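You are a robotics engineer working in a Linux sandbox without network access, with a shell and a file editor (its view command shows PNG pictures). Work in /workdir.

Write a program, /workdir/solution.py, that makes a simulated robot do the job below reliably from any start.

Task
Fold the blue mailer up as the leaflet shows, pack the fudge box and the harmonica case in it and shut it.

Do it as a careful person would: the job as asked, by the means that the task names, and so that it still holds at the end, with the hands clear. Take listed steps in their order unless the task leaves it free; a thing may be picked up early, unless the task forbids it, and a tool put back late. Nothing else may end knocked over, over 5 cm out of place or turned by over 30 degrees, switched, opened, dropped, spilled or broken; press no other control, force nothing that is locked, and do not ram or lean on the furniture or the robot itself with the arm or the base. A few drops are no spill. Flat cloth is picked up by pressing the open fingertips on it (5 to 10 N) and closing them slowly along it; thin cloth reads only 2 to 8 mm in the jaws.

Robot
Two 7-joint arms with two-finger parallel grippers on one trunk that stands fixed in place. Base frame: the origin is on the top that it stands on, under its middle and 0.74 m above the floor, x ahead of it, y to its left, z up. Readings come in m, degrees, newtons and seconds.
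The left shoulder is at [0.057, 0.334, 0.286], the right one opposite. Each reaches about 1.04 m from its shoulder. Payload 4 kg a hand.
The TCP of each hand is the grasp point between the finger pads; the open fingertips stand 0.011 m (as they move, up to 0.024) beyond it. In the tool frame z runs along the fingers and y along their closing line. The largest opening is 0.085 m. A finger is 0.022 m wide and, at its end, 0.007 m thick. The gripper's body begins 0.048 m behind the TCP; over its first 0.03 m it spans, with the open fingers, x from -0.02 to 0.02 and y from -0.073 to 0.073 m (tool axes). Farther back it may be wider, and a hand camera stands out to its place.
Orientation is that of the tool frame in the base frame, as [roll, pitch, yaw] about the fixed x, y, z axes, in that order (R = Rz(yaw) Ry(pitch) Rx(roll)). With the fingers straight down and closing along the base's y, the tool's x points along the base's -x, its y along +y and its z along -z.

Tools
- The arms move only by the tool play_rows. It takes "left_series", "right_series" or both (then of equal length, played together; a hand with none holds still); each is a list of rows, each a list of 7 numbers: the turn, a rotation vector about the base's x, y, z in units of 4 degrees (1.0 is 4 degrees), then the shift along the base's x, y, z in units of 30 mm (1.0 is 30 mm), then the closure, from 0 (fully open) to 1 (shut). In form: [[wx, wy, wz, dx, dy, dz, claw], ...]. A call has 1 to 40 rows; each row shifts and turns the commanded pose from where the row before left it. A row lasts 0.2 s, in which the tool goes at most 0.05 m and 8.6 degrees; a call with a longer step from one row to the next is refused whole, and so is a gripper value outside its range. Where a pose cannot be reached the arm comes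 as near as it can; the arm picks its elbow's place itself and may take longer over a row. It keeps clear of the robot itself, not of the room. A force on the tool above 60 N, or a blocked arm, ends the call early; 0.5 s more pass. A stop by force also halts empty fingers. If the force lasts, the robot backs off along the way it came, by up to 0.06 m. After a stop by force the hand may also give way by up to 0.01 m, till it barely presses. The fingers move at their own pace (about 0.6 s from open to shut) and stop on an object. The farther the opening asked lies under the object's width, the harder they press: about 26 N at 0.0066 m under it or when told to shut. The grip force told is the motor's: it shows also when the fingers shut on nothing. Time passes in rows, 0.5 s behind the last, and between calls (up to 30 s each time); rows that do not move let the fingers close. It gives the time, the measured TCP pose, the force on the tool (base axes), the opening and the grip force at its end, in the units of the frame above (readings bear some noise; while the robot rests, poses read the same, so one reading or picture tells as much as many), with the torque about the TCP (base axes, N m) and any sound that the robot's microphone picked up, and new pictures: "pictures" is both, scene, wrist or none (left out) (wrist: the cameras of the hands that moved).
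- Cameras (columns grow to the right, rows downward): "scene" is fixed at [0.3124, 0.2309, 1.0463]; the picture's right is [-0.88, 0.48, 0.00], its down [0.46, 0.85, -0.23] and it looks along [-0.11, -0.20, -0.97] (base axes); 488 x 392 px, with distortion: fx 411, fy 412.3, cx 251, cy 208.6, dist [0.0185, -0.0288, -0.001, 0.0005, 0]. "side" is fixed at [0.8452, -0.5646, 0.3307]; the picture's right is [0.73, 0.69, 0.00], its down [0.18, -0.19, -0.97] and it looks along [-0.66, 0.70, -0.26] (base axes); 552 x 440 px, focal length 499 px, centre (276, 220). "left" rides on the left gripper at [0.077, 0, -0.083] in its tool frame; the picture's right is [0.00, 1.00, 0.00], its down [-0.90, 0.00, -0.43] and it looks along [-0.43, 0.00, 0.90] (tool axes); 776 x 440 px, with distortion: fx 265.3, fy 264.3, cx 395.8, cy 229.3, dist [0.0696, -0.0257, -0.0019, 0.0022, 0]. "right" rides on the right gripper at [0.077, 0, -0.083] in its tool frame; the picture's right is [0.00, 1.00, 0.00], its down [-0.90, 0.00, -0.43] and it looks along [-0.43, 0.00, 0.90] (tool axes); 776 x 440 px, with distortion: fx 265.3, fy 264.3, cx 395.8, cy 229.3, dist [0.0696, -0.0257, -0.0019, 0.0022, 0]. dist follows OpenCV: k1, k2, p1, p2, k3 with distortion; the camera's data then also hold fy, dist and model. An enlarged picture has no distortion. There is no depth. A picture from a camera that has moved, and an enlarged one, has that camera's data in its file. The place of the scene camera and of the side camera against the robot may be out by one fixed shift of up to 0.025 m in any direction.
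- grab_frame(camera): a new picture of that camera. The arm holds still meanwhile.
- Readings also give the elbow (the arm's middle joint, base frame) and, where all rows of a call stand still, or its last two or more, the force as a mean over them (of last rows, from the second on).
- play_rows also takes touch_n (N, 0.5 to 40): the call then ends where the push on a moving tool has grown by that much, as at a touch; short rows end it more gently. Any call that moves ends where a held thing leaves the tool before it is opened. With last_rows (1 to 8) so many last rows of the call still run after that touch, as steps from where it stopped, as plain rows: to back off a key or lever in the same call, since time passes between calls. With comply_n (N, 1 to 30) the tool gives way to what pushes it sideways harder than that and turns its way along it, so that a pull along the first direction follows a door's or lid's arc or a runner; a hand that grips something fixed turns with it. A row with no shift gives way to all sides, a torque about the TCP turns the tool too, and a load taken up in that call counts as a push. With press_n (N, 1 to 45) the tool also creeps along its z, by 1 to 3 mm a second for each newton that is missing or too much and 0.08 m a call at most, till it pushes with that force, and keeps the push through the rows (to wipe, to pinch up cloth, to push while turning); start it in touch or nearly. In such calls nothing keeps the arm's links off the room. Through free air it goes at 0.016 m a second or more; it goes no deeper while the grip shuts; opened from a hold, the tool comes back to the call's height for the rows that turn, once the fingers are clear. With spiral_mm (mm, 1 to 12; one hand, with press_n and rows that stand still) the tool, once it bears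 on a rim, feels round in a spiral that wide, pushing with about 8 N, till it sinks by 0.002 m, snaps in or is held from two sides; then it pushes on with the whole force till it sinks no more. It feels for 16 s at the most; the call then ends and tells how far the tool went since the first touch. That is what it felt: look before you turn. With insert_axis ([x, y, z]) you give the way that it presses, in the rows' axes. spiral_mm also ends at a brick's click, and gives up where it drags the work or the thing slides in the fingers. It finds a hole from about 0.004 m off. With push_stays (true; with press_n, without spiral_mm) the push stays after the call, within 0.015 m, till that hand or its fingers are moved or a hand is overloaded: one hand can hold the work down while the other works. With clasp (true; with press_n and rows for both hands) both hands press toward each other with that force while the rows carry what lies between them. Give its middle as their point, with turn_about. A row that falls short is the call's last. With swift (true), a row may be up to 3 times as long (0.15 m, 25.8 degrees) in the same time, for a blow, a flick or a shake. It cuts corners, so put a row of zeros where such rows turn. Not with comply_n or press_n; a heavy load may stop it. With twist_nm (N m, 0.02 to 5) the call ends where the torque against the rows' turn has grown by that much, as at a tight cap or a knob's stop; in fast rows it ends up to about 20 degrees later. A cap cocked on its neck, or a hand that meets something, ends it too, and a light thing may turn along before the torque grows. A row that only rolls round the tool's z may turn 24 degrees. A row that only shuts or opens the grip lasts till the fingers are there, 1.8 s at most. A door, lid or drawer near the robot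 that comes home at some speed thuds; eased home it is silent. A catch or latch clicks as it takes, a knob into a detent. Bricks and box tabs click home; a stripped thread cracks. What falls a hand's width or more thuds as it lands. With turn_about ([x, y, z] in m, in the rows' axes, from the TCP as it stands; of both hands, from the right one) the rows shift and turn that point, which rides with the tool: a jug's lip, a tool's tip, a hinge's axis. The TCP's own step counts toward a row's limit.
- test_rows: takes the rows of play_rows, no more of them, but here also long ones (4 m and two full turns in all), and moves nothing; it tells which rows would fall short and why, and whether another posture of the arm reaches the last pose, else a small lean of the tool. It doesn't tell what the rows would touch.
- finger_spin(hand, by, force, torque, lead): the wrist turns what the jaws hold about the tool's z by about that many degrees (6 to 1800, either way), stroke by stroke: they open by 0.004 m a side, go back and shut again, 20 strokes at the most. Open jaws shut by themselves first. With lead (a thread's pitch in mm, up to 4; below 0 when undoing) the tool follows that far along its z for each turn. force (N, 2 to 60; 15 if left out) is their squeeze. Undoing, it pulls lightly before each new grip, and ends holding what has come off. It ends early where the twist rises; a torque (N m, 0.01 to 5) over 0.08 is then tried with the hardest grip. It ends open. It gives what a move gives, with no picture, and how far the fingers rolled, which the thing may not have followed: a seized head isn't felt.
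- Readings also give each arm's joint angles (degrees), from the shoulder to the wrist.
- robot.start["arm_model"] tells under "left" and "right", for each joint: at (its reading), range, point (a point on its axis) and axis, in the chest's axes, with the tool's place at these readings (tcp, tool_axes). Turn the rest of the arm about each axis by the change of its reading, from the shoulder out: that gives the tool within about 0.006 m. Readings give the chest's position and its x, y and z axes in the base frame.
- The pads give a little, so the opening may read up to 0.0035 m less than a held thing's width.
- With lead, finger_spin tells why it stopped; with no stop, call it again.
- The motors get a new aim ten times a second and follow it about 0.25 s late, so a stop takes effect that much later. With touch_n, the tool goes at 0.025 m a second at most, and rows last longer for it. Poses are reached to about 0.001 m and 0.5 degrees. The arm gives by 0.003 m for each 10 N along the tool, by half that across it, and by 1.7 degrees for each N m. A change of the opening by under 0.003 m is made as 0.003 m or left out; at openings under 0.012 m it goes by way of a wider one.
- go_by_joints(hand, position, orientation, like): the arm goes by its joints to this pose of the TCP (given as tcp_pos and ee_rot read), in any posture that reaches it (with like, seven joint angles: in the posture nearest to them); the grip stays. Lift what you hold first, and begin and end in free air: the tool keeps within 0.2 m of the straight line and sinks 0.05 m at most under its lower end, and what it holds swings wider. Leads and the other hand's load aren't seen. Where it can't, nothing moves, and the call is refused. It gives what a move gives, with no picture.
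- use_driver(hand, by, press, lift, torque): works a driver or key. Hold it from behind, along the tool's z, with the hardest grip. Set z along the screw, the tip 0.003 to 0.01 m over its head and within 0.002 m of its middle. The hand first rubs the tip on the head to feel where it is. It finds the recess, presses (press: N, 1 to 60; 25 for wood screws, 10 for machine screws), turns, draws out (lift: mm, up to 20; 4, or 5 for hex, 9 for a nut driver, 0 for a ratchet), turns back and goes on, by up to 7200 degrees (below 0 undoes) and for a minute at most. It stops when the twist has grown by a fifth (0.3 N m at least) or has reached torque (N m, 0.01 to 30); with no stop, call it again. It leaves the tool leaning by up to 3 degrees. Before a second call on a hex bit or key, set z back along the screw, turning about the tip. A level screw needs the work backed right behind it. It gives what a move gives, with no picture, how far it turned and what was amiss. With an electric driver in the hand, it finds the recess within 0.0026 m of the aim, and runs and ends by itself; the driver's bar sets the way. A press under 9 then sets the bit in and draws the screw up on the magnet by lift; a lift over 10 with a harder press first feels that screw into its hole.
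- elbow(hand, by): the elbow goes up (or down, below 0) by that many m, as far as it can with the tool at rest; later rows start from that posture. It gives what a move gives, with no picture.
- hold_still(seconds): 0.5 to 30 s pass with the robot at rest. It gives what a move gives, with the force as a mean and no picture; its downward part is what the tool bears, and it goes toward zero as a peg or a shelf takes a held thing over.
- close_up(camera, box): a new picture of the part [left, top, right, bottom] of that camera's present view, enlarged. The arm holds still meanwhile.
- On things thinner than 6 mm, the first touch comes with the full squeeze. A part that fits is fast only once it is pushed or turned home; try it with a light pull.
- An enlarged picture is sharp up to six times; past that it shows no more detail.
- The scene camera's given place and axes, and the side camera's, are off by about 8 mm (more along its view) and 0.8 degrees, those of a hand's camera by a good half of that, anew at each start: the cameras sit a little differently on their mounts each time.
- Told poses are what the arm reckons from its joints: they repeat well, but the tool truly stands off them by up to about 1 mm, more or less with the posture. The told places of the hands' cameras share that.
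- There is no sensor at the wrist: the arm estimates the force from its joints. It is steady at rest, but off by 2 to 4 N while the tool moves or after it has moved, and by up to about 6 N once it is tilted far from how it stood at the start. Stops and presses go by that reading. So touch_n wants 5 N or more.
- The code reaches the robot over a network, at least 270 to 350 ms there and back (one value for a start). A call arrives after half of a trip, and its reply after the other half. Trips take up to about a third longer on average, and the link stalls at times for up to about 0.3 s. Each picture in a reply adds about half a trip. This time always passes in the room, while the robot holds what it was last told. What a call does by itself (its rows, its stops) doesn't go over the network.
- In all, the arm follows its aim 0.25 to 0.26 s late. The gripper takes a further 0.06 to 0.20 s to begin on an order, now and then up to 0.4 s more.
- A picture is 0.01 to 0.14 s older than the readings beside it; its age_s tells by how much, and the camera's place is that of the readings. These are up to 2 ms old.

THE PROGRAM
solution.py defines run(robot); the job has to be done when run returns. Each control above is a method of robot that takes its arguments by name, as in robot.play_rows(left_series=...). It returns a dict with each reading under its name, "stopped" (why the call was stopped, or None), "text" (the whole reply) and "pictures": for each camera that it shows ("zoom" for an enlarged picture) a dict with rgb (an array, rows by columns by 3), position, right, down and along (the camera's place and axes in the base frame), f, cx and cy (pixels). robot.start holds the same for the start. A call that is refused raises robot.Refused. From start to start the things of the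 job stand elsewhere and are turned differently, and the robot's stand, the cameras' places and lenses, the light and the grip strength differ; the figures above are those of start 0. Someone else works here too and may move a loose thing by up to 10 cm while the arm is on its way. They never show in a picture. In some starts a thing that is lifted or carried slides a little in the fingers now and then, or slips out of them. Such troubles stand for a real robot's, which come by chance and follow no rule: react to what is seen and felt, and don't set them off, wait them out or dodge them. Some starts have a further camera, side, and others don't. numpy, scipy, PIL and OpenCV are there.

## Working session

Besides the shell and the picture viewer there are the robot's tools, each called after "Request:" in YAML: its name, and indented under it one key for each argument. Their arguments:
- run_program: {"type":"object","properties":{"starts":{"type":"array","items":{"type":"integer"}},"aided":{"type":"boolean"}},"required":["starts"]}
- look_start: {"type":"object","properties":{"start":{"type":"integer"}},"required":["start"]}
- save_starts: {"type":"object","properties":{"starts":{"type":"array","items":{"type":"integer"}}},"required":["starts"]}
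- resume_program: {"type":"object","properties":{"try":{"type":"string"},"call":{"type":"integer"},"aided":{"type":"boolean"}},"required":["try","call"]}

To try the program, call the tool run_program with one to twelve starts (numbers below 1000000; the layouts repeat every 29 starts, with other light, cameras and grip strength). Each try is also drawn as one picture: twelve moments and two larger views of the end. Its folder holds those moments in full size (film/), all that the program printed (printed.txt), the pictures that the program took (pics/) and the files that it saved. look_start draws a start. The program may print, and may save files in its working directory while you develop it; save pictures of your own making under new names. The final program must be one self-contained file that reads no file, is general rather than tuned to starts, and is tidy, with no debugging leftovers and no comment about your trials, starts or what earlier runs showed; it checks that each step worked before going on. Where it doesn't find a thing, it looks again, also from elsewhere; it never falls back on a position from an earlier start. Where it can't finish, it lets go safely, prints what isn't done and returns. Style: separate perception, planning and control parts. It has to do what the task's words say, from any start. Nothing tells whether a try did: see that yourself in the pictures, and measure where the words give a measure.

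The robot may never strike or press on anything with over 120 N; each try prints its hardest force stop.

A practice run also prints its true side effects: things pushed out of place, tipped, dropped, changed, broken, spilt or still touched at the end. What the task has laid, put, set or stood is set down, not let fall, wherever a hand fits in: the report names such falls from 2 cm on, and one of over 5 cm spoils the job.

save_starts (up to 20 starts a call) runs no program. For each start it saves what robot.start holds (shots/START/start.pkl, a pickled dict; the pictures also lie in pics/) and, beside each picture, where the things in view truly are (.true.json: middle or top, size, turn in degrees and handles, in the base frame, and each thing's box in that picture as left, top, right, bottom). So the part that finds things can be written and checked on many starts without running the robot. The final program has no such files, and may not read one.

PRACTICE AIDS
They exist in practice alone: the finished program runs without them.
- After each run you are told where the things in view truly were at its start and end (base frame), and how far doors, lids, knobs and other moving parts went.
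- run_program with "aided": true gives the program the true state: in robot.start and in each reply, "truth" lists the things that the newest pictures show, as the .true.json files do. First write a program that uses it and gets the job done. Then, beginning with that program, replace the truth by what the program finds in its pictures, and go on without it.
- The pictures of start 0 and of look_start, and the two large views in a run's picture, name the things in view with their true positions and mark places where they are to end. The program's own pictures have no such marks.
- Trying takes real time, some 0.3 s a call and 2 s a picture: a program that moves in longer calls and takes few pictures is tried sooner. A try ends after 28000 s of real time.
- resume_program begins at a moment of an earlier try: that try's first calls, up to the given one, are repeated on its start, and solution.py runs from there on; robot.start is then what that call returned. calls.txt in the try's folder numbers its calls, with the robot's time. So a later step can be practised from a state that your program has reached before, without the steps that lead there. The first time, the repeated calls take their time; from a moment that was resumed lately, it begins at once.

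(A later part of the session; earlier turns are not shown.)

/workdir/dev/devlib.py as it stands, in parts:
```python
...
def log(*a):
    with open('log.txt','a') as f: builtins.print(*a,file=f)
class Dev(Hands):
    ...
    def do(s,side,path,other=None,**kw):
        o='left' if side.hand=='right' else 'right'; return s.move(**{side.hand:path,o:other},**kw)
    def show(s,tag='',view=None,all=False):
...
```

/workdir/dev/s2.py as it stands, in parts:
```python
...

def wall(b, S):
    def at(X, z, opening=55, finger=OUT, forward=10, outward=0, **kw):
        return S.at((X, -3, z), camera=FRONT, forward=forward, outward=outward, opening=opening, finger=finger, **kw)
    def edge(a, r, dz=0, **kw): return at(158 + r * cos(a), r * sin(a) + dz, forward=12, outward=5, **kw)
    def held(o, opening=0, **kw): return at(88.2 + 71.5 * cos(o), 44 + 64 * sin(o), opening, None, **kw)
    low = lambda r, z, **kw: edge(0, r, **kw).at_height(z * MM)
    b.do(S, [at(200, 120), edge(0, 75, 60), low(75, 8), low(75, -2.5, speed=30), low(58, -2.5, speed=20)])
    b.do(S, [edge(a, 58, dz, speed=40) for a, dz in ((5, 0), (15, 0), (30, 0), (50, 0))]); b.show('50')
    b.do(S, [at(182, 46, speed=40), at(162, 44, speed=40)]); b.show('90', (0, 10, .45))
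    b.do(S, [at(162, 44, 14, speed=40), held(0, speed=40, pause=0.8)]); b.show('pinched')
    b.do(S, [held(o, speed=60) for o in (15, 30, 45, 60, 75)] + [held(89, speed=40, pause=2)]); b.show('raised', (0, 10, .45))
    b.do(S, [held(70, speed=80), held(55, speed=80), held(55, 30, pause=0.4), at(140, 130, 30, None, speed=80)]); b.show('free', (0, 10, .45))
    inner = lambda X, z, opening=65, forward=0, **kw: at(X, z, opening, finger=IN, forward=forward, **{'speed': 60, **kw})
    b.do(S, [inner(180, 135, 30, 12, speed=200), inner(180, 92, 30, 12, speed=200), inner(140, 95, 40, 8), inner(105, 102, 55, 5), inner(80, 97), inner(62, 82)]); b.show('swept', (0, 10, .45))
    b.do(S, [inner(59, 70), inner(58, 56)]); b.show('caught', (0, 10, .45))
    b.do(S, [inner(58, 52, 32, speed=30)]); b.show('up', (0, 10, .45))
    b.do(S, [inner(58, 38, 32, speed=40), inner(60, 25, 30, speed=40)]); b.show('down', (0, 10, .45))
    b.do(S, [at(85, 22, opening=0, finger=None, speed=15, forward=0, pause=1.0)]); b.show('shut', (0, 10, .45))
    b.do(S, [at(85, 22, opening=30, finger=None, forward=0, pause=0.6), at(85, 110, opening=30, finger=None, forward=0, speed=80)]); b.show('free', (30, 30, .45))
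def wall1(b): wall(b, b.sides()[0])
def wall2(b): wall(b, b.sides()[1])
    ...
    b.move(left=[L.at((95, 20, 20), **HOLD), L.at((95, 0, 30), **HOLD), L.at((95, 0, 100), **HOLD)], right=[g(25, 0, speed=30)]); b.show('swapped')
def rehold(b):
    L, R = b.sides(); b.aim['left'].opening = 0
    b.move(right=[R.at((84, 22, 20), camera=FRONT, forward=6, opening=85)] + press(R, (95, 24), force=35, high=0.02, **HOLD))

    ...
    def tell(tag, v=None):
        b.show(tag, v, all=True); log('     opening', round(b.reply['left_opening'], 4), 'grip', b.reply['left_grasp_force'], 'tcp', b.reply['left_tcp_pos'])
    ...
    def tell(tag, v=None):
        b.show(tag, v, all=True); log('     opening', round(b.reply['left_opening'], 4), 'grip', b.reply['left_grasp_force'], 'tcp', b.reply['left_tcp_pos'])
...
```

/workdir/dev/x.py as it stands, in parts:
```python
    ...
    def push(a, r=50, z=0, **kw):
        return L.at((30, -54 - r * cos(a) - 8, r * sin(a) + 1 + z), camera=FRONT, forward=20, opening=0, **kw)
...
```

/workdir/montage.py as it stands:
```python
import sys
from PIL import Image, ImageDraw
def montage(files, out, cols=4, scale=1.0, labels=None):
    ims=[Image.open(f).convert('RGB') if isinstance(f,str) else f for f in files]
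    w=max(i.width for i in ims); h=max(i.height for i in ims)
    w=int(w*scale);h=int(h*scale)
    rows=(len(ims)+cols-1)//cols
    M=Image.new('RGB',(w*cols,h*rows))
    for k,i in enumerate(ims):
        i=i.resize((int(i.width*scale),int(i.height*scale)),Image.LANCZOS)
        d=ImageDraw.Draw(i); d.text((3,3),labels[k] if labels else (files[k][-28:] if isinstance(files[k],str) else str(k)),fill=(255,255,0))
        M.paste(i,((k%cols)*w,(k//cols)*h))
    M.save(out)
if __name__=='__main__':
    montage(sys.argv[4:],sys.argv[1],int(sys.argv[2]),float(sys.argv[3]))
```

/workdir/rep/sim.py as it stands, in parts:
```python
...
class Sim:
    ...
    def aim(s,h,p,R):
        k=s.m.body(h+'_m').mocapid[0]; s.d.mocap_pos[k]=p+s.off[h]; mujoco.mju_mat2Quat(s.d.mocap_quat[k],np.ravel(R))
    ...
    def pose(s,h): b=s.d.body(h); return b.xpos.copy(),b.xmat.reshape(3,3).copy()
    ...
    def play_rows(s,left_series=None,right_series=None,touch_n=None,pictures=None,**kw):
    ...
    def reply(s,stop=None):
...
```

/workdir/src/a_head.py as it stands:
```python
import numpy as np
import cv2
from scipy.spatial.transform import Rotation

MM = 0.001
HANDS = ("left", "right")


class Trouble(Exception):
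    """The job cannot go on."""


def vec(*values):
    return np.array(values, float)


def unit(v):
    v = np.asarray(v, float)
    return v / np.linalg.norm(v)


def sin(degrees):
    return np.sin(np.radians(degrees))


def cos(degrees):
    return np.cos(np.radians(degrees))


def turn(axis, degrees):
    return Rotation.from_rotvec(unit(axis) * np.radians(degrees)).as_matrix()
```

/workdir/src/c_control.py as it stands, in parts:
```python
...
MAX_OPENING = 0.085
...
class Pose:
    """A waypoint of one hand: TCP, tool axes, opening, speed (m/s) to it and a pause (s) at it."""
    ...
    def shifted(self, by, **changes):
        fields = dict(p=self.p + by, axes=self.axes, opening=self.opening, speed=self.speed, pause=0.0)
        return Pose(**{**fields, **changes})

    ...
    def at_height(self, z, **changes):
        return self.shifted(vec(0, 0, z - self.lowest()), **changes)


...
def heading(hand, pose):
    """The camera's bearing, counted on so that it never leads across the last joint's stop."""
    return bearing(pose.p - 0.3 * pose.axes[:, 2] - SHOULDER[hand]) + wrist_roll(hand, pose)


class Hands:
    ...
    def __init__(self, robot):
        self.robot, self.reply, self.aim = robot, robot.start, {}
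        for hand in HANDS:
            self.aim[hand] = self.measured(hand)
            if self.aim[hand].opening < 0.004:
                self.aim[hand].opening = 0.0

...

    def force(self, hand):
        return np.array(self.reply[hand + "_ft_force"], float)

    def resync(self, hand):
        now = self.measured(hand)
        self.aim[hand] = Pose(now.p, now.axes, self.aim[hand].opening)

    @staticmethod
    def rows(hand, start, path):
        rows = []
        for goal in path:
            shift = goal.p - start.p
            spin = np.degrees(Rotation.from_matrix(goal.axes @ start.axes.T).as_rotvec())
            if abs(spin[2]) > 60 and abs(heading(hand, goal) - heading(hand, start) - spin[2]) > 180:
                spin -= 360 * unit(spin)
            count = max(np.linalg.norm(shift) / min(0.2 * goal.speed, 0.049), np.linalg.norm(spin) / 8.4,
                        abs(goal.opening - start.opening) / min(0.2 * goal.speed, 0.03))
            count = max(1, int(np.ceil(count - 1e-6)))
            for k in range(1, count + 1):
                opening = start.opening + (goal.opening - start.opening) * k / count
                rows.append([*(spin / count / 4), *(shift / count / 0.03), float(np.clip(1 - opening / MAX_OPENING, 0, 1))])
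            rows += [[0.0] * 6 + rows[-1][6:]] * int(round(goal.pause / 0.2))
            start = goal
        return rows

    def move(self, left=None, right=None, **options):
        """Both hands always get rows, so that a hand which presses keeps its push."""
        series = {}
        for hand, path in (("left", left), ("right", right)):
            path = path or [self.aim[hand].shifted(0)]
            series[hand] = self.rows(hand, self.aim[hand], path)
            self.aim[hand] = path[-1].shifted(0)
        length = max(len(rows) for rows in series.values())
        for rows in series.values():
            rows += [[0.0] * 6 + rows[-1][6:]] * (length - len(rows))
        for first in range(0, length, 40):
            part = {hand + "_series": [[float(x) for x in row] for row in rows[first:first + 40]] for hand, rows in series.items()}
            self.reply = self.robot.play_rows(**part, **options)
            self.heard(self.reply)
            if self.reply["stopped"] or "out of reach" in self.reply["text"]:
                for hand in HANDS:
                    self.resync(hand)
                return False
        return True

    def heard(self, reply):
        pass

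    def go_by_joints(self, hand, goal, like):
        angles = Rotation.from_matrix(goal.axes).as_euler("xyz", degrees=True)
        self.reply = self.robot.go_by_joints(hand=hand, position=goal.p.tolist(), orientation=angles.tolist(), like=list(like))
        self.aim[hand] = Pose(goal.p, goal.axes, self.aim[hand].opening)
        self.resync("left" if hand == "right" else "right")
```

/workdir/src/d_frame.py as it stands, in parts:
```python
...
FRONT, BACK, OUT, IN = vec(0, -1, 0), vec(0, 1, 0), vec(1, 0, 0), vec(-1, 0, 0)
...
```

```bash
cd /workdir; cat runs/037_start12/log.txt | grep STOP; grep -n "stopped" -r runs/037_start12/printed.txt | head; python3 - <<'E'
s=open('src/c_control.py').read()
a=s.index("    @staticmethod\n    def rows"); b=s.index("    def heard(")
new='''    @staticmethod
    def steps(hand, start, path):
        """The poses that the hand passes, one for each row."""
        steps = []
        for goal in path:
            shift, widening = goal.p - start.p, goal.opening - start.opening
            spin = np.degrees(Rotation.from_matrix(goal.axes @ start.axes.T).as_rotvec())
            if abs(spin[2]) > 60 and abs(heading(hand, goal) - heading(hand, start) - spin[2]) > 180:
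                spin -= 360 * unit(spin)
            count = max(np.linalg.norm(shift) / min(0.2 * goal.speed, 0.049), np.linalg.norm(spin) / 8.4,
                        abs(widening) / min(0.2 * goal.speed, 0.03))
            count = max(1, int(np.ceil(count - 1e-6)))
            for part in np.arange(1, count + 1) / count:
                axes = Rotation.from_rotvec(np.radians(spin * part)).as_matrix() @ start.axes
                steps.append(Pose(start.p + shift * part, axes, start.opening + widening * part))
            steps += steps[-1:] * int(round(goal.pause / 0.2))
            start = goal
        return steps

    @staticmethod
    def row(before, after):
        spin = np.degrees(Rotation.from_matrix(after.axes @ before.axes.T).as_rotvec())
        return [*(spin / 4).tolist(), *((after.p - before.p) / 0.03).tolist(), float(np.clip(1 - after.opening / MAX_OPENING, 0, 1))]

    def move(self, left=None, right=None, **options):
        """Both hands always get rows, so that a hand which presses keeps its push. Returns whether the paths were played."""
        paths = {hand: path or [self.aim[hand].shifted(0)] for hand, path in zip(HANDS, (left, right))}
        self.sounds = ""
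        while True:
            steps = {hand: self.steps(hand, self.aim[hand], paths[hand]) for hand in HANDS}
            length = max(len(poses) for poses in steps.values())
            played, series = min(length, 40), {}
            for hand, poses in steps.items():
                poses += poses[-1:] * (length - len(poses))
                series[hand + "_series"] = [self.row(*pair) for pair in zip([self.aim[hand]] + poses, poses[:played])]
                self.aim[hand] = poses[played - 1].shifted(0, speed=0.2)
            self.reply = self.robot.play_rows(**series, **options)
            self.sounds += " ".join(re.findall(r"heard: (.*)", self.reply["text"])) + " "
            self.heard(self.reply)
            stopped = self.reply["stopped"]
            if stopped or "out of reach" in self.reply["text"]:
                for hand in HANDS:
                    self.resync(hand)
                if not stopped or "left the tool" not in stopped or options.get("mind_load"):
                    return False
                played = min(int(re.search(r"row (\\d+)", stopped).group(1)), length - 1)
            elif played == length:
                return True
            paths = {hand: [pose.shifted(0, speed=1.0) for pose in steps[hand][played:]] for hand in HANDS}

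'''
s=s[:a]+new+s[b:]
s=s.replace(' or options.get("mind_load")',' or carrying').replace("def move(self, left=None, right=None, **options):","def move(self, left=None, right=None, carrying=False, **options):")
s=s.replace("self.robot, self.reply, self.aim = robot, robot.start, {}","self.robot, self.reply, self.aim, self.sounds = robot, robot.start, {}, \"\"")
open('src/c_control.py','w').write(s)
h=open('src/a_head.py').read()
open('src/a_head.py','w').write("import re\n\n"+h)
s=open('dev/s2.py').read()
s=s[:s.index("def rehold(b):")]
a=s.index("def wall(b, S):"); b=s.index("def wall1(b)")
s=s[:a]+'''def tell(b, S, tag, v=None):
    h = S.hand; b.show(tag, v); log('     opening', round(b.reply[h + '_opening'], 4), 'grip', b.reply[h + '_grasp_force'], 'tcp', np.round(b.reply[h + '_tcp_pos'], 4))
def raise_wall(b, S):
    def at(X, z, opening=55, finger=OUT, forward=10, outward=0, **kw):
        return S.at((X, -3, z), camera=FRONT, forward=forward, outward=outward, opening=opening, finger=finger, **kw)
    def edge(a, r, dz=0, **kw): return at(158 + r * cos(a), r * sin(a) + dz, forward=12, outward=5, **kw)
    def held(o, opening=0, **kw): return at(88.2 + 71.5 * cos(o), 44 + 64 * sin(o), opening, None, **kw)
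    low = lambda r, z, **kw: edge(0, r, **kw).at_height(z * MM)
    b.do(S, [at(200, 120), edge(0, 75, 60), low(75, 8), low(75, -2.5, speed=30), low(58, -2.5, speed=20)])
    b.do(S, [edge(a, r, speed=40) for a, r in ((5, 58), (15, 58), (30, 58), (50, 59), (65, 61))]); b.show('65')
    b.do(S, [edge(50, 70, speed=80), edge(35, 80), edge(25, 80, -24)]); b.show('let go')
    b.do(S, [edge(a, 66, -22, speed=50) for a in (27, 37, 50, 70)] + [at(162, 44, speed=50)]); b.show('90', (0, 10, .45))
    b.do(S, [at(162, 44, 14, speed=60), held(0, speed=40, pause=0.8)]); b.show('pinched')
    b.do(S, [held(o, speed=60) for o in (15, 30, 45, 60, 75)] + [held(89, speed=40, pause=2)]); b.show('raised')
    b.do(S, [held(70, speed=80), held(55, speed=80), held(55, 30, pause=0.4), at(140, 130, 30, None, speed=80)]); b.show('free', (0, 10, .45))
def roll_wall(b, S):
    def at(X, z, opening, finger=IN, Y=20, forward=32, speed=60, **kw):
        return S.at((X, Y, z), camera=FRONT, forward=forward, opening=opening, finger=finger, speed=speed, **kw)
    b.do(S, [at(180, 135, 30, Y=0, forward=15, speed=200), at(180, 92, 30, Y=10, speed=200), at(140, 95, 40), at(105, 102, 55), at(80, 99, 65), at(62, 84, 65)]); b.show('swept', (0, 10, .45))
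    b.do(S, [at(59, 72, 65), at(58, 58, 65)]); b.show('caught', (0, 10, .45))
    b.do(S, [at(58, 54, 32, speed=30), at(58, 40, 32, speed=40), at(60, 27, 30, speed=40)]); tell(b, S, 'down', (0, 10, .45))
    seat = lambda z, w, **kw: at(84, z, w, None, **{'speed': 20, **kw})
    b.do(S, [seat(18, 16), seat(3, 16), seat(3, 0, speed=100, pause=0.8)]); tell(b, S, 'shut', (0, 10, .45))
    heard = b.sounds
    for k in range(3):
        for w in (13, 9, 0):
            b.do(S, [seat(-4, w, speed=100, pause=0.8)]); tell(b, S, f'w{w}'); heard += b.sounds
        if heard.count('click') >= 2 or b.sim: break
    b.do(S, [seat(12, 0, speed=60), seat(12, 30, speed=100, pause=0.4), at(85, 110, 30, None, Y=-10, speed=100)]); b.show('free', (30, 30, .45))
def wall(b, S): raise_wall(b, S); roll_wall(b, S)
'''+s[b:]
open('dev/s2.py','w').write(s)
E
python3 rep/go.py dev/s2.py fn=ears2,wall2,swap3,wall1 load=k4 save=k5 cols=5 2>&1 | cut -c1-260
```

```text
   STOP stopped in row 3 (right hand): the held thing left the tool; the commanded pose is now the
swapped t=140 M=270,8,2/90/0 BW=65 l[0,0,32] r[0,0,0]
       r:pad->base=21 r:pad+>LOW=17 l:pad+>base=19 l:pad->ROW=18 | !  | 
   STOP force
stopped t=145 M=261,13,2/86/0 BW=72 FW=38 LFE=-4 RBE=88 RFE=85 l[-4,7,37] r[24,-9,22]
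       l:pad+>base=30 l:pad->ROW=20 r:pad+>LFE=71 | ! FORCE STOP=0 | 
Traceback (most recent call last):
  File "/workdir/rep/go.py", line 18, in <module>
    for f in fn.split(','): g[f](b)
                            ~~~~^^^
  File "prog", line 363, in ears2
  File "prog", line 322, in ears
  File "prog", line 319, in front_ear
  File "prog", line 218, in do
  File "prog", line 142, in move
  File "prog", line 213, in heard
Trouble: force stop
```

```bash
cd /workdir; sed -n 1,227p rep/sim.py | cut -c1-260
```

```text
"""Offline replica: hinged card, two floating 2F-85 grippers, same calls as the robot."""
import numpy as np, mujoco, cv2, copy
from scipy.spatial.transform import Rotation as Rot
from kin import Arm, segdist
mm=1e-3
def mx(P): return [(-x,y) for x,y in P]
EAR=[(85,57.3),(129,57.3),(134,62),(134,101),(110,114),(85,116)]
WING=[(77,122),(86,123),(100,131),(114,141),(124,153),(132,167),(132,197),(77,215)]
# name: parent, pivot, axis, polygons, crease length
PAN={'base':(None,(0,0),None,[[(-88.2,-54),(88.2,-54),(88.2,54),(-88.2,54)]],0),
 'FW':('base',(0,-54),(-1,0),[[(-85,-54),(85,-54),(85,-107),(-85,-107)],[(-85,-107),(-6,-107),(-11,-118.5),(-85,-118.5)],[(85,-107),(6,-107),(11,-118.5),(85,-118.5)]],170),
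 'BW':('base',(0,54),(1,0),[[(-85,54),(85,54),(85,119.5),(-85,119.5)]],170),
 'lid':('BW',(0,119.5),(1,0),[[(-77,119.5),(77,119.5),(77,222.5),(-77,222.5)]],154),
 'tuck':('lid',(0,222.5),(1,0),[[(-71,222.5),(71,222.5),(71,262),(66,274),(54,280),(-54,280),(-66,274),(-71,262)]],142)}
for S,g in (('R',1),('L',-1)):
    f=(lambda P:P) if g>0 else mx
    PAN[S+'FE']=('FW',(85*g,-85),(0,-g),[f([(x,-y) for x,y in EAR])],60)
    PAN[S+'BE']=('BW',(85*g,85),(0,-g),[f(EAR)],60)
    PAN[S+'LW']=('lid',(77*g,171),(0,-g),[f(WING)],93)
    PAN[S+'OW']=('base',(88.2*g,0),(0,-g),[f([(88.2,-54.5),(153.3,-54.5),(153.3,54.5),(88.2,54.5)])],108)
    PAN[S+'WT']=(S+'OW',(153.3*g,0),(0,-g),[f([(153.3,-50.5),(160,-50.5),(160,50.5),(153.3,50.5)])],101)
    PAN[S+'IW']=(S+'WT',(160*g,0),(0,-g),[f([(160,-50.5),(222.8,-47.5),(222.8,47.5),(160,50.5)])],101)
LONG={'FW':'front wall','BW':'back wall','lid':'lid','tuck':'tuck'}
for S,n in (('R','right'),('L','left')):
    for k,v in dict(FE='front ear',BE='back ear',LW='lid wing',OW='outer wall',WT='wall top',IW='inner wall').items(): LONG[S+k]=n+' '+v
def v(a): return ' '.join('%.5f'%x for x in np.ravel(a))
def q_of(w):
    qs=np.linspace(-0.05,0.85,200); ws=2*(0.0306+0.0376*np.cos(qs)-0.043*np.sin(qs)-0.0257); return float(np.interp(-w,-ws,qs))
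def w_of(q): return 2*(0.0306+0.0376*np.cos(q)-0.043*np.sin(q)-0.0257)
LIM='range="-5 %.2f" solreflimit="0.002 1" solimplimit="0.99 0.999 0.001"'%np.degrees(q_of(0))
def build(pose,items,edge,mu,rho):
    meshes=[]
    def mesh(V):
        meshes.append(f'<mesh name="m{len(meshes)}" vertex="{v(V)}"/>'); return f'm{len(meshes)-1}'
    def body(n,org):
        par,pv,ax,polys,L=PAN[n]; pv=np.array(pv,float)
        if par is None:
            s=f'<body name="{n}" pos="{pose[0]} {pose[1]} 0.0015" euler="0 0 {pose[2]}"><freejoint name="{n}"/>'
        else: s=f'<body name="{n}" pos="{v(np.r_[pv-org,0]*mm)}"><joint name="{n}" axis="{ax[0]} {ax[1]} 0" damping="{0.004*L/170}" armature="2e-5" frictionloss="{0.028*L/170}" solreffriction="0.004 1" solimpfriction="0.99 0.999 0.001" range="-120 178"/>'
        for P in polys:
            V=[(*((np.array(p)-pv)*mm),z) for p in P for z in (-0.0015,0.0015)]
            s+=f'<geom type="mesh" mesh="{mesh(V)}" density="{rho/0.003}" rgba="0.2 0.45 0.8 1" contype="1" conaffinity="1"/>'
        return s+''.join(body(k,pv) for k in PAN if PAN[k][0]==n)+'</body>'
    def prism(P,hx): return mesh([(x,y,z) for y,z in P for x in (-hx,hx)])
    def cyl(r0,z0,r1,z1): return [(r*np.cos(a),r*np.sin(a),z) for r,z in ((r0,z0),(r1,z1)) for a in np.arange(12)*np.pi/6]
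    def link(a,b,r): return [(p[0]+r*np.cos(t),p[1]+r*np.sin(t)) for p in (a,b) for t in np.arange(6)*np.pi/3]
    def grip(h,col):
        G=lambda n,m,c=col:f'<geom name="{h[0]}:{n}" type="mesh" mesh="{m}" mass="0.02" rgba="{c} 1" friction="{0.75 if n[:3]=="pad" else mu} 0.002 0.0001" contype="0" conaffinity="1"/>'
        s=f'<body name="{h}_m" mocap="true"/><body name="{h}" gravcomp="1"><freejoint name="{h}"/><inertial pos="0 0 0" mass="1" diaginertia="0.01 0.01 0.01"/>'
        s+=G('palm',mesh([(x,y,z) for x in (-.02,.02) for y in (-.04,.04) for z in (-.063,-.078)]+cyl(.0385,-.098,.0385,-.142)))
        s+=G('wrist',mesh(cyl(.046,-.142,.046,-.34)),'0.85 0.85 0.85')+G('vision',mesh([(x,y,z) for x in (.03,.075) for y in (-.045,.045) for z in (-.15,-.178)]),'0.85 0.85 0.85')
        s+=G('plug',mesh([(x,y,z) for x in (-.035,-.062) for y in (-.016,.016) for z in (-.085,-.12)]))
        al=np.array([-.43,0,.9]); dn=np.array([-.9,0,-.43])
        s+=G('cam',mesh([np.array([.077,0,-.083])+al*a+dn*d+[0,y,0] for a in (0,-.03) for d in (-.016,.016) for y in (-.016,.016)]))
        for g,n in ((1,'+'),(-1,'-')):
            m=lambda P:[(g*y,z) for y,z in P]
            J=lambda k,sg=1:f'<joint name="{h}{k}{n}" axis="{g*sg} 0 0" damping="0.05" armature="0.002" {LIM if k=="d" else ""}/>'
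            s+=f'<body pos="0 {g*.0127} -.0766" gravcomp="1">{J("s")}'+G('link'+n,prism(m(link((0,0),(.0376,.043),.005)),.0195))+'</body>'
            s+=f'<body pos="0 {g*.0306} -.083" gravcomp="1">{J("d")}'+G('drv'+n,prism(m(link((0,0),(.0315,-.0041),.007)),.0135))+G('knuckle'+n,prism(m(link((.0315,-.0041),(.0376,.043),.0062)),.0135))
            s+=f'<body pos="0 {g*.0376} .043" gravcomp="1">{J("f",-1)}'+G('heel'+n,prism(m(link((0,0),(-.018,.0064),.0055)+[(-.0257,.0135),(-.016,.0145)]),.0135))
            s+=G('pad'+n,prism(m([(-.0257,.0135),(-.0257,.051),(-.0215,.051),(-.0187,.048),(-.0175,.0135)]),.011),'0.5 0.5 0.5')+'</body></body>'
        return s+'</body>'
    card=body('base',np.zeros(2)); gr=grip('left','0.2 0.35 0.2')+grip('right','0.4 0.2 0.2')
    it=''.join(f'<body name="{n}" pos="{p[0]} {p[1]} 0.0106" euler="0 0 {p[2]}"><freejoint name="{n}"/><geom type="box" size="{v(np.array(sz)/2)}" mass="{ms}" rgba="{c} 1"/></body>' for n,(p,sz,ms,c) in items.items())
    eq=''.join(f'<weld body1="{h}_m" body2="{h}" solref="-480 -60" solimp="0.8 0.8 0.001" torquescale="2"/>'+''.join(f'<joint joint1="{h}{k}" joint2="{h}d+" solref="0.002 1" solimp="0.99 0.999 0.001"/>' for k in ('d-','s+','s-','f+','f-')) for h in ('left','ri
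    act=''.join(f'<position name="{h}" joint="{h}d+" kp="40" kv="0.6" forcerange="-2.9 2.9"/>' for h in ('left','right'))
    return f'''<mujoco><option timestep="0.001" cone="elliptic" impratio="10" noslip_iterations="2" integrator="implicitfast"><flag multiccd="enable"/></option>
<default><geom friction="{mu} 0.002 0.0001" solref="0.004 1" solimp="0.95 0.99 0.0005"/></default><asset>{''.join(meshes)}</asset>
<worldbody><geom name="table" type="box" size="0.5 0.8 0.02" pos="{edge-0.5} 0 -0.02" rgba="0.7 0.7 0.68 1"/>
<geom name="post" type="cylinder" size="0.045 0.045" pos="0 0 0.045" contype="0" conaffinity="0" rgba="0.3 0.3 0.4 1"/>
<geom name="trunk" type="cylinder" size="0.045 0.033" pos="0 0 0.058" contype="0" conaffinity="1"/><geom name="pole" type="cylinder" size="0.014" fromto="0 0 0.05 -0.07 0 0.4" contype="0" conaffinity="1" rgba="0.3 0.3 0.4 1"/>{card}{gr}{it}</worldbody>
<contact><exclude body1="ROW" body2="RIW"/><exclude body1="LOW" body2="LIW"/></contact><equality>{eq}</equality><actuator>{act}</actuator></mujoco>'''
class Refused(Exception): pass
HOME={'left':[5,20,-25,95,10,66,-60],'right':[5,20,-25,95,10,66,-60]}
class Sim:
    Refused=Refused
    def __init__(s,pose=(0.24,0,90),edge=0.35,mu=0.5,rho=0.85,My=0.22,fudge=(0.2,-0.36,30),harm=(0.25,0.36,140)):
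        items={'fudge box':(fudge,(.115,.05,.021),0.12,'0.95 0.9 0.7'),'harmonica case':(harm,(.11,.036,.021),0.07,'0.8 0.1 0.1')}
        s.m=mujoco.MjModel.from_xml_string(build(pose,items,edge,mu,rho)); s.d=mujoco.MjData(s.m); m,d=s.m,s.d
        s.names=[n for n in PAN if n!='base']; s.j=np.array([m.joint(n).id for n in s.names]); s.qa=m.jnt_qposadr[s.j]
        s.My=My*np.array([PAN[n][4] for n in s.names])/170; s.set=np.zeros(len(s.j)); s.peak=np.zeros(len(s.j))
        s.arm={h:Arm(h) for h in ('left','right')}; s.q={h:np.radians(HOME[h]) for h in s.arm}; s.cmd={}; s.claw={}; s.off={h:np.zeros(3) for h in s.arm}
        for h in s.arm: s.place(h,*s.arm[h].fk(s.q[h])[:2]); s.claw[h]=0
        s.latched={'R':False,'L':False}; s.reset_log(); s.film=[]; s.film_cb=None
        s.gname=[m.geom(i).name or m.body(m.geom_bodyid[i]).name for i in range(m.ngeom)]
        s.steps(200); s.start=s.reply()
    def reset_log(s): s.touch={}; s.warn={}; s.lo=np.full(len(s.j),999.); s.hi=-s.lo
    def place(s,h,p,R):
        a=s.m.jnt_qposadr[s.m.joint(h).id]; s.d.qpos[a:a+7]=np.r_[p,np.roll(Rot.from_matrix(R).as_quat(),1)]; s.cmd[h]=(np.array(p),R); s.aim(h,p,R)
    def aim(s,h,p,R):
        k=s.m.body(h+'_m').mocapid[0]; s.d.mocap_pos[k]=p+s.off[h]; mujoco.mju_mat2Quat(s.d.mocap_quat[k],np.ravel(R))
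    def crease(s,dt):
        th=np.degrees(s.d.qpos[s.qa]); s.peak=np.maximum(s.peak,np.abs(th)); e=np.maximum(15,0.465*s.peak); x=th-s.set
        back=(x*s.set<0)&(np.abs(s.set)>3); lim=np.where(back,0.5,1)*e
        s.set+=np.sign(x)*np.maximum(0,np.abs(x)-1.2*lim); x=th-s.set
        s.set+=np.sign(x)*np.maximum(0,np.abs(x)-lim)*dt/2.0
        s.m.qpos_spring[s.qa]=np.radians(s.set); s.m.jnt_stiffness[s.j]=s.My/np.radians(e)
        for S in 'RL':
            i=[s.names.index(S+k) for k in ('OW','WT','IW')]
            tip=s.local(S+'IW',[(1 if S=='R' else -1)*0.065,0,0])
            if not s.latched[S] and abs(abs(tip[0])-0.0815)<0.003 and tip[2]<0.004: s.latched[S]=True; s.sound=True
            if s.latched[S]: s.m.qpos_spring[s.qa[i]]=np.pi/2; s.m.jnt_stiffness[s.j[i]]=4
        s.lo=np.minimum(s.lo,th); s.hi=np.maximum(s.hi,th)
    def local(s,n,p):
        b=s.d.body(n); B=s.d.body('base'); return B.xmat.reshape(3,3).T@(b.xpos+b.xmat.reshape(3,3)@np.array(p)-B.xpos)
    def steps(s,n):
        for _ in range(n//20): mujoco.mj_step(s.m,s.d,20); s.crease(0.02)
    def pose(s,h): b=s.d.body(h); return b.xpos.copy(),b.xmat.reshape(3,3).copy()
    def forces(s):
        F={'l':np.zeros(3),'r':np.zeros(3)}; f=np.zeros(6); now={}
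        for i in range(s.d.ncon):
            c=s.d.contact[i]; a,b=s.gname[c.geom1],s.gname[c.geom2]
            for x,y,sg in ((a,b,-1),(b,a,1)):
                if x[1:2]==':':
                    mujoco.mj_contactForce(s.m,s.d,i,f); F[x[0]]+=sg*c.frame.reshape(3,3).T@f[:3]; now[x+'>'+y]=now.get(x+'>'+y,0)+f[0]
        for k,x in now.items():
            if x>0.05: s.touch[k]=max(s.touch.get(k,0),x)
        return F
    def check(s):
        L={}
        for h,a in s.arm.items():
            s.q[h],e=a.ik(*s.cmd[h],s.q[h]); L[h]=a.links(s.q[h])
            d=np.degrees(np.minimum(s.q[h]-a.rng[:,0],a.rng[:,1]-s.q[h]))
            if e>0.001: s.note(h+' UNREACH',-e*1000)
            if d.min()<4: s.note(f'{h} j{d.argmin()+1}',d.min())
            for n,p,q,r in L[h][1:]:
                if min(p[2],q[2])-r<0.03: s.note(f'{h} {n}-table',(min(p[2],q[2])-r)*1000)
                x=segdist(p,q,np.array([0,0,0.]),np.array([-0.13,0,0.7]))-r-0.025
                if x<0.03: s.note(f'{h} {n}-pole',x*1000)
            x=segdist(*L[h][0][1:3],*L[h][3][1:3])-0.093
            if x<0.03: s.note(f'{h} wrist-col',x*1000)
        for n,p,q,r in L['left']:
            for n2,p2,q2,r2 in L['right']:
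                x=segdist(p,q,p2,q2)-r-r2
                if x<0.03: s.note(f'{n}-{n2}',x*1000)
        if not hasattr(s,'gl'): s.gl=[i for i,n in enumerate(s.gname) if n[:2]=='l:']; s.gr=[i for i,n in enumerate(s.gname) if n[:2]=='r:']; s.post=s.m.geom('post').id
        for i,js in [(i,s.gr+[s.post]) for i in s.gl]+[(i,[s.post]) for i in s.gr]:
            for j in js:
                if np.linalg.norm(s.d.geom_xpos[i]-s.d.geom_xpos[j])<s.m.geom_rbound[i]+s.m.geom_rbound[j]+0.02:
                    x=mujoco.mj_geomDistance(s.m,s.d,i,j,0.025,None)
                    if x<0.02: s.note('hand-post' if j==s.post else 'hand-hand',x*1000)
    def note(s,k,x): s.warn[k]=min(s.warn.get(k,1e9),x)
    def play_rows(s,left_series=None,right_series=None,touch_n=None,pictures=None,**kw):
        ser={h:r for h,r in (('left',left_series),('right',right_series)) if r is not None}; n=len(next(iter(ser.values()))); assert n<=40
        for h in s.arm:
            if h not in ser: s.cmd[h]=s.pose(h); s.aim(h,*s.cmd[h])
        stop=None; F0=s.forces(); s.sound=False
        for i in range(n):
            a={}
            for h,r in ser.items():
                r=np.array(r[i],float); dp=r[3:6]*0.03; w=np.radians(r[:3]*4); roll=np.linalg.norm(np.cross(w,s.cmd[h][1][:,2]))<1e-3 and np.linalg.norm(dp)<1e-6
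                if np.linalg.norm(dp)>0.0501 or np.linalg.norm(w)>np.radians(24 if roll else 8.61) or not 0<=r[6]<=1: raise Refused(f'row {i} {h} {r}')
                a[h]=(dp,w,*s.cmd[h],r[6])
            for k in range(1,21):
                for h,(dp,w,p,R,c) in a.items():
                    s.cmd[h]=(p+dp*k/20,Rot.from_rotvec(w*k/20).as_matrix()@R); s.aim(h,*s.cmd[h])
                    s.claw[h]+=np.clip(c-s.claw[h],-1/60,1/60); s.d.actuator(h).ctrl=q_of(0.085*(1-s.claw[h]))+0.08*max(0,(s.claw[h]-0.99)*100)
                mujoco.mj_step(s.m,s.d,10)
                if k%2==0: s.crease(0.02)
                if k%5==0:
                    F=s.forces()
                    for h in ser:
                        z=s.cmd[h][1][:,2]; f=F[h[0]]; s.off[h]+=0.25*((f-z*(f@z))*0.00018-s.off[h])
                        if np.linalg.norm(F[h[0]])>60: stop='force'
                        if touch_n and np.linalg.norm(a[h][0])>0 and np.linalg.norm(F[h[0]]-F0[h[0]])>touch_n: stop='touch'; s.cmd[h]=s.pose(h); s.aim(h,*s.cmd[h])
                    if stop: break
            s.check()
            if s.film_cb: s.film_cb(s)
            if stop: break
        for _ in range(40):
            for h,r in ser.items(): s.claw[h]+=np.clip(r[i][6]-s.claw[h],-1/30,1/30); s.d.actuator(h).ctrl=q_of(0.085*(1-s.claw[h]))+0.08*max(0,(s.claw[h]-0.99)*100)
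            s.steps(20)
        if stop=='force': s.note('FORCE STOP',0)
        return s.reply(stop)
    def hold_still(s,seconds): s.steps(int(seconds*1000)); return s.reply()
    def grab_frame(s,camera): return s.reply()
    def go_by_joints(s,hand,position,orientation,like=None):
        R=Rot.from_euler('xyz',orientation,degrees=True).as_matrix(); s.place(hand,position,R)
        if like is not None: s.q[hand]=np.radians(like)
        s.q[hand],_=s.arm[hand].ik(np.array(position),R,s.q[hand],200); s.steps(200); return s.reply()
    def angles(s): return dict(zip(s.names,np.degrees(s.d.qpos[s.qa])))
    def reply(s,stop=None):
        r=dict(stopped=stop,time=s.d.time,text='sound: click' if getattr(s,'sound',0) else '',pictures={}); F=s.forces()
        for h in s.arm:
            p,R=s.pose(h); r[h+'_tcp_pos']=list(p); r[h+'_ee_rot']=list(Rot.from_matrix(R).as_euler('xyz',degrees=True)); r[h+'_ft_force']=list(np.round(F[h[0]],1)); r[h+'_ft_torque']=[0,0,0]
            r[h+'_opening']=w_of(s.d.joint(h+'d+').qpos[0]); r[h+'_grasp_force']=abs(s.d.actuator(h).force[0])*9; r[h+'_joint angles']=list(np.round(np.degrees(s.q[h]),1))
        T=[]
        for n,k in (('blue mailer','base'),('fudge box',)*2,('harmonica case',)*2):
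            p,R=s.pose(k); T.append(dict(name=n,centre=list(p),yaw=np.degrees(np.arctan2(R[1,0],R[0,0])),tilt=round(np.degrees(np.arccos(min(1,R[2,2]))))))
        r['truth']=T+[dict(name='blue mailer '+LONG[n],now=a) for n,a in s.angles().items()]
        return r
    def save(s):
        st=np.zeros(mujoco.mj_stateSize(s.m,mujoco.mjtState.mjSTATE_INTEGRATION)); mujoco.mj_getState(s.m,s.d,st,mujoco.mjtState.mjSTATE_INTEGRATION)
        return copy.deepcopy((st,s.set,s.peak,s.q,s.cmd,s.claw,s.latched))
    def load(s,x):
        st,s.set,s.peak,s.q,s.cmd,s.claw,s.latched=copy.deepcopy(x); mujoco.mj_setState(s.m,s.d,st,mujoco.mjtState.mjSTATE_INTEGRATION); mujoco.mj_forward(s.m,s.d); s.crease(0); s.start=s.reply()
    def tris(s):
        m,d=s.m,s.d; out=[]
            if m.geom_type[g]==7:
                k=m.geom_dataid[g]; V=m.mesh_vert[m.mesh_vertadr[k]:][:m.mesh_vertnum[k]]; F=m.mesh_face[m.mesh_faceadr[k]:][:m.mesh_facenum[k]]
            else:
                from scipy.spatial import ConvexHull
                z=m.geom_size[g]; V=np.array([(x*z[0],y*z[1],w*z[2]) for x in (-1,1) for y in (-1,1) for w in (-1,1)]) if m.geom_type[g]==6 else np.array([(z[0]*np.cos(a),z[0]*np.sin(a),w*z[1]) for a in np.arange(10)*np.pi/5 for w in (-1,1)]); F=ConvexHull(V).
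            out.append(((V@d.geom_xmat[g].reshape(3,3).T+d.geom_xpos[g])[F],m.geom_rgba[g,:3]))
        return out
    def draw(s,az=30,el=30,span=0.36,at=None,size=(330,280)):
        """Orthographic view; az is measured from the box's front toward its +X side."""
        p,R=s.pose('base'); yaw=np.arctan2(R[1,0],R[0,0])-np.pi/2+np.radians(az); el=np.radians(el)
        c=p+R@np.array(at if at is not None else (0,0,0.07)); to=np.array([np.cos(yaw)*np.cos(el),np.sin(yaw)*np.cos(el),np.sin(el)]); rt=np.array([-np.sin(yaw),np.cos(yaw),0]); up=np.cross(to,rt)
        W,H=size; im=np.full((H,W,3),235,np.uint8); Z=np.full((H,W),-9.); ID=np.zeros((H,W),int); light=to*0.5+np.array([0,0,0.7])+rt*0.4; light/=np.linalg.norm(light)
        for gi,(T,col) in enumerate(s.tris()):
            P=np.stack([(T-c)@rt*W/span+W/2,H/2-(T-c)@up*W/span,(T-c)@to],-1); N=np.cross(T[:,1]-T[:,0],T[:,2]-T[:,0]); N/=np.linalg.norm(N,axis=1)[:,None]+1e-15; N*=np.sign(N@to)[:,None]
            for t,n in zip(P,N):
                x0,y0=np.maximum(np.floor(t[:,:2].min(0)),0).astype(int); x1,y1=np.minimum(np.ceil(t[:,:2].max(0))+1,(W,H)).astype(int)
                a,b=t[1]-t[0],t[2]-t[0]; det=a[0]*b[1]-a[1]*b[0]
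                if x1<=x0 or y1<=y0 or abs(det)<1e-3: continue
                X=np.arange(x0,x1)[None]-t[0,0]; Y=np.arange(y0,y1)[:,None]-t[0,1]; u=(X*b[1]-Y*b[0])/det; w=(Y*a[0]-X*a[1])/det; z=t[0,2]+u*a[2]+w*b[2]
                k=(u>=0)&(w>=0)&(u+w<=1)&(z>Z[y0:y1,x0:x1]); Z[y0:y1,x0:x1][k]=z[k]; im[y0:y1,x0:x1][k]=np.clip(col*255*(0.65+0.5*(n@light)),0,255); ID[y0:y1,x0:x1][k]=s.m.geom_bodyid[gi]+1
        e=np.zeros((H,W),bool); e[1:]|=ID[1:]!=ID[:-1]; e[:,1:]|=ID[:,1:]!=ID[:,:-1]; im[e]=im[e]//3
        return im
if __name__=='__main__':
    import time; t=time.time(); s=Sim(); print(time.time()-t,s.pose('left')[0],s.pose('right')[0],s.m.body_mass[1:18].sum())
    s.go_by_joints('left',[0.24,0,0.04],[180,0,180]); t=time.time()
    r=s.play_rows(left_series=[[0,0,0,0,0,-0.1,1]]*7+[[0]*6+[1]]*5); print(r['left_tcp_pos'],r['left_ft_force'],r['left_opening'],s.touch,s.warn,time.time()-t)
    r=s.play_rows(left_series=[[0,0,0,0,0.1,0,1]]+[[0]*6+[1]]*5); print(r['left_tcp_pos'],r['left_ft_force'],r['left_ee_rot'])
    from PIL import Image; t=time.time(); Image.fromarray(np.hstack([s.draw(),s.draw(0,5)])).save('/workdir/v/a.png'); print(time.time()-t)
```

```bash
cd /workdir; python3 - <<'E'
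s=open('rep/sim.py').read()
s=s.replace('''range="-120 178"/>\'''','''range="-120 {121 if n[1:]=="IW" else 178}" solreflimit="0.004 1"/>\'''')
s=s.replace("(153.3,50.5)])],101)","(153.3,50.5)])],150)").replace("(88.2,54.5)])],108)","(88.2,54.5)])],150)")
s=s.replace("text='sound: click' if","text='heard: click, click' if")
open('rep/sim.py','w').write(s)
E
python3 rep/go.py dev/s2.py fn=park,front,swing,back,front2,ears1 save=k4 cols=6 2>&1 | grep -v '^   ' | cut -c1-200 | tail -8; python3 rep/go.py dev/s2.py fn=ears2,wall2,swap3,wall1 load=k4 save=k5 cols=6 2>&1 | grep -v "^     opening" | cut -c1-230
```

```text
free t=102 M=270,9,2/90/0 FW=81 RFE=-2 l[0,0,0] r[-2,0,34]
45 t=109 M=270,9,2/90/0 BW=70 FW=79 RFE=45 l[2,1,1] r[-1,0,32]
over t=115 M=270,9,2/90/0 FW=72 RFE=148 l[-2,1,2] r[0,0,34]
free t=119 M=270,9,2/90/0 FW=68 RFE=85 l[0,0,0] r[0,0,32]
behind t=125 M=270,9,2/90/0  l[0,0,0] r[0,0,32]
over t=132 M=270,9,2/90/0 BW=75 LLW=-1 RBE=154 l[2,1,2] r[0,0,32]
free t=135 M=270,9,2/90/0 BW=67 RBE=89 l[0,0,0] r[0,0,34]
wall 28s
swapped t=140 M=270,9,2/90/0  l[0,0,34] r[0,0,0]
       r:pad->base=19 r:pad+>LOW=17 l:pad+>base=18 l:pad->ROW=18 | !  | 
   STOP force
stopped t=146 M=261,14,1/86/0 BW=72 FW=38 LFE=-4 RBE=89 RFE=85 l[-4,8,35] r[24,-10,22]
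       l:pad+>base=30 l:pad->ROW=20 r:pad+>LFE=71 | ! FORCE STOP=0 | 
Traceback (most recent call last):
  File "/workdir/rep/go.py", line 18, in <module>
    for f in fn.split(','): g[f](b)
                            ~~~~^^^
  File "prog", line 363, in ears2
  File "prog", line 322, in ears
  File "prog", line 319, in front_ear
  File "prog", line 218, in do
  File "prog", line 142, in move
  File "prog", line 213, in heard
Trouble: force stop
```

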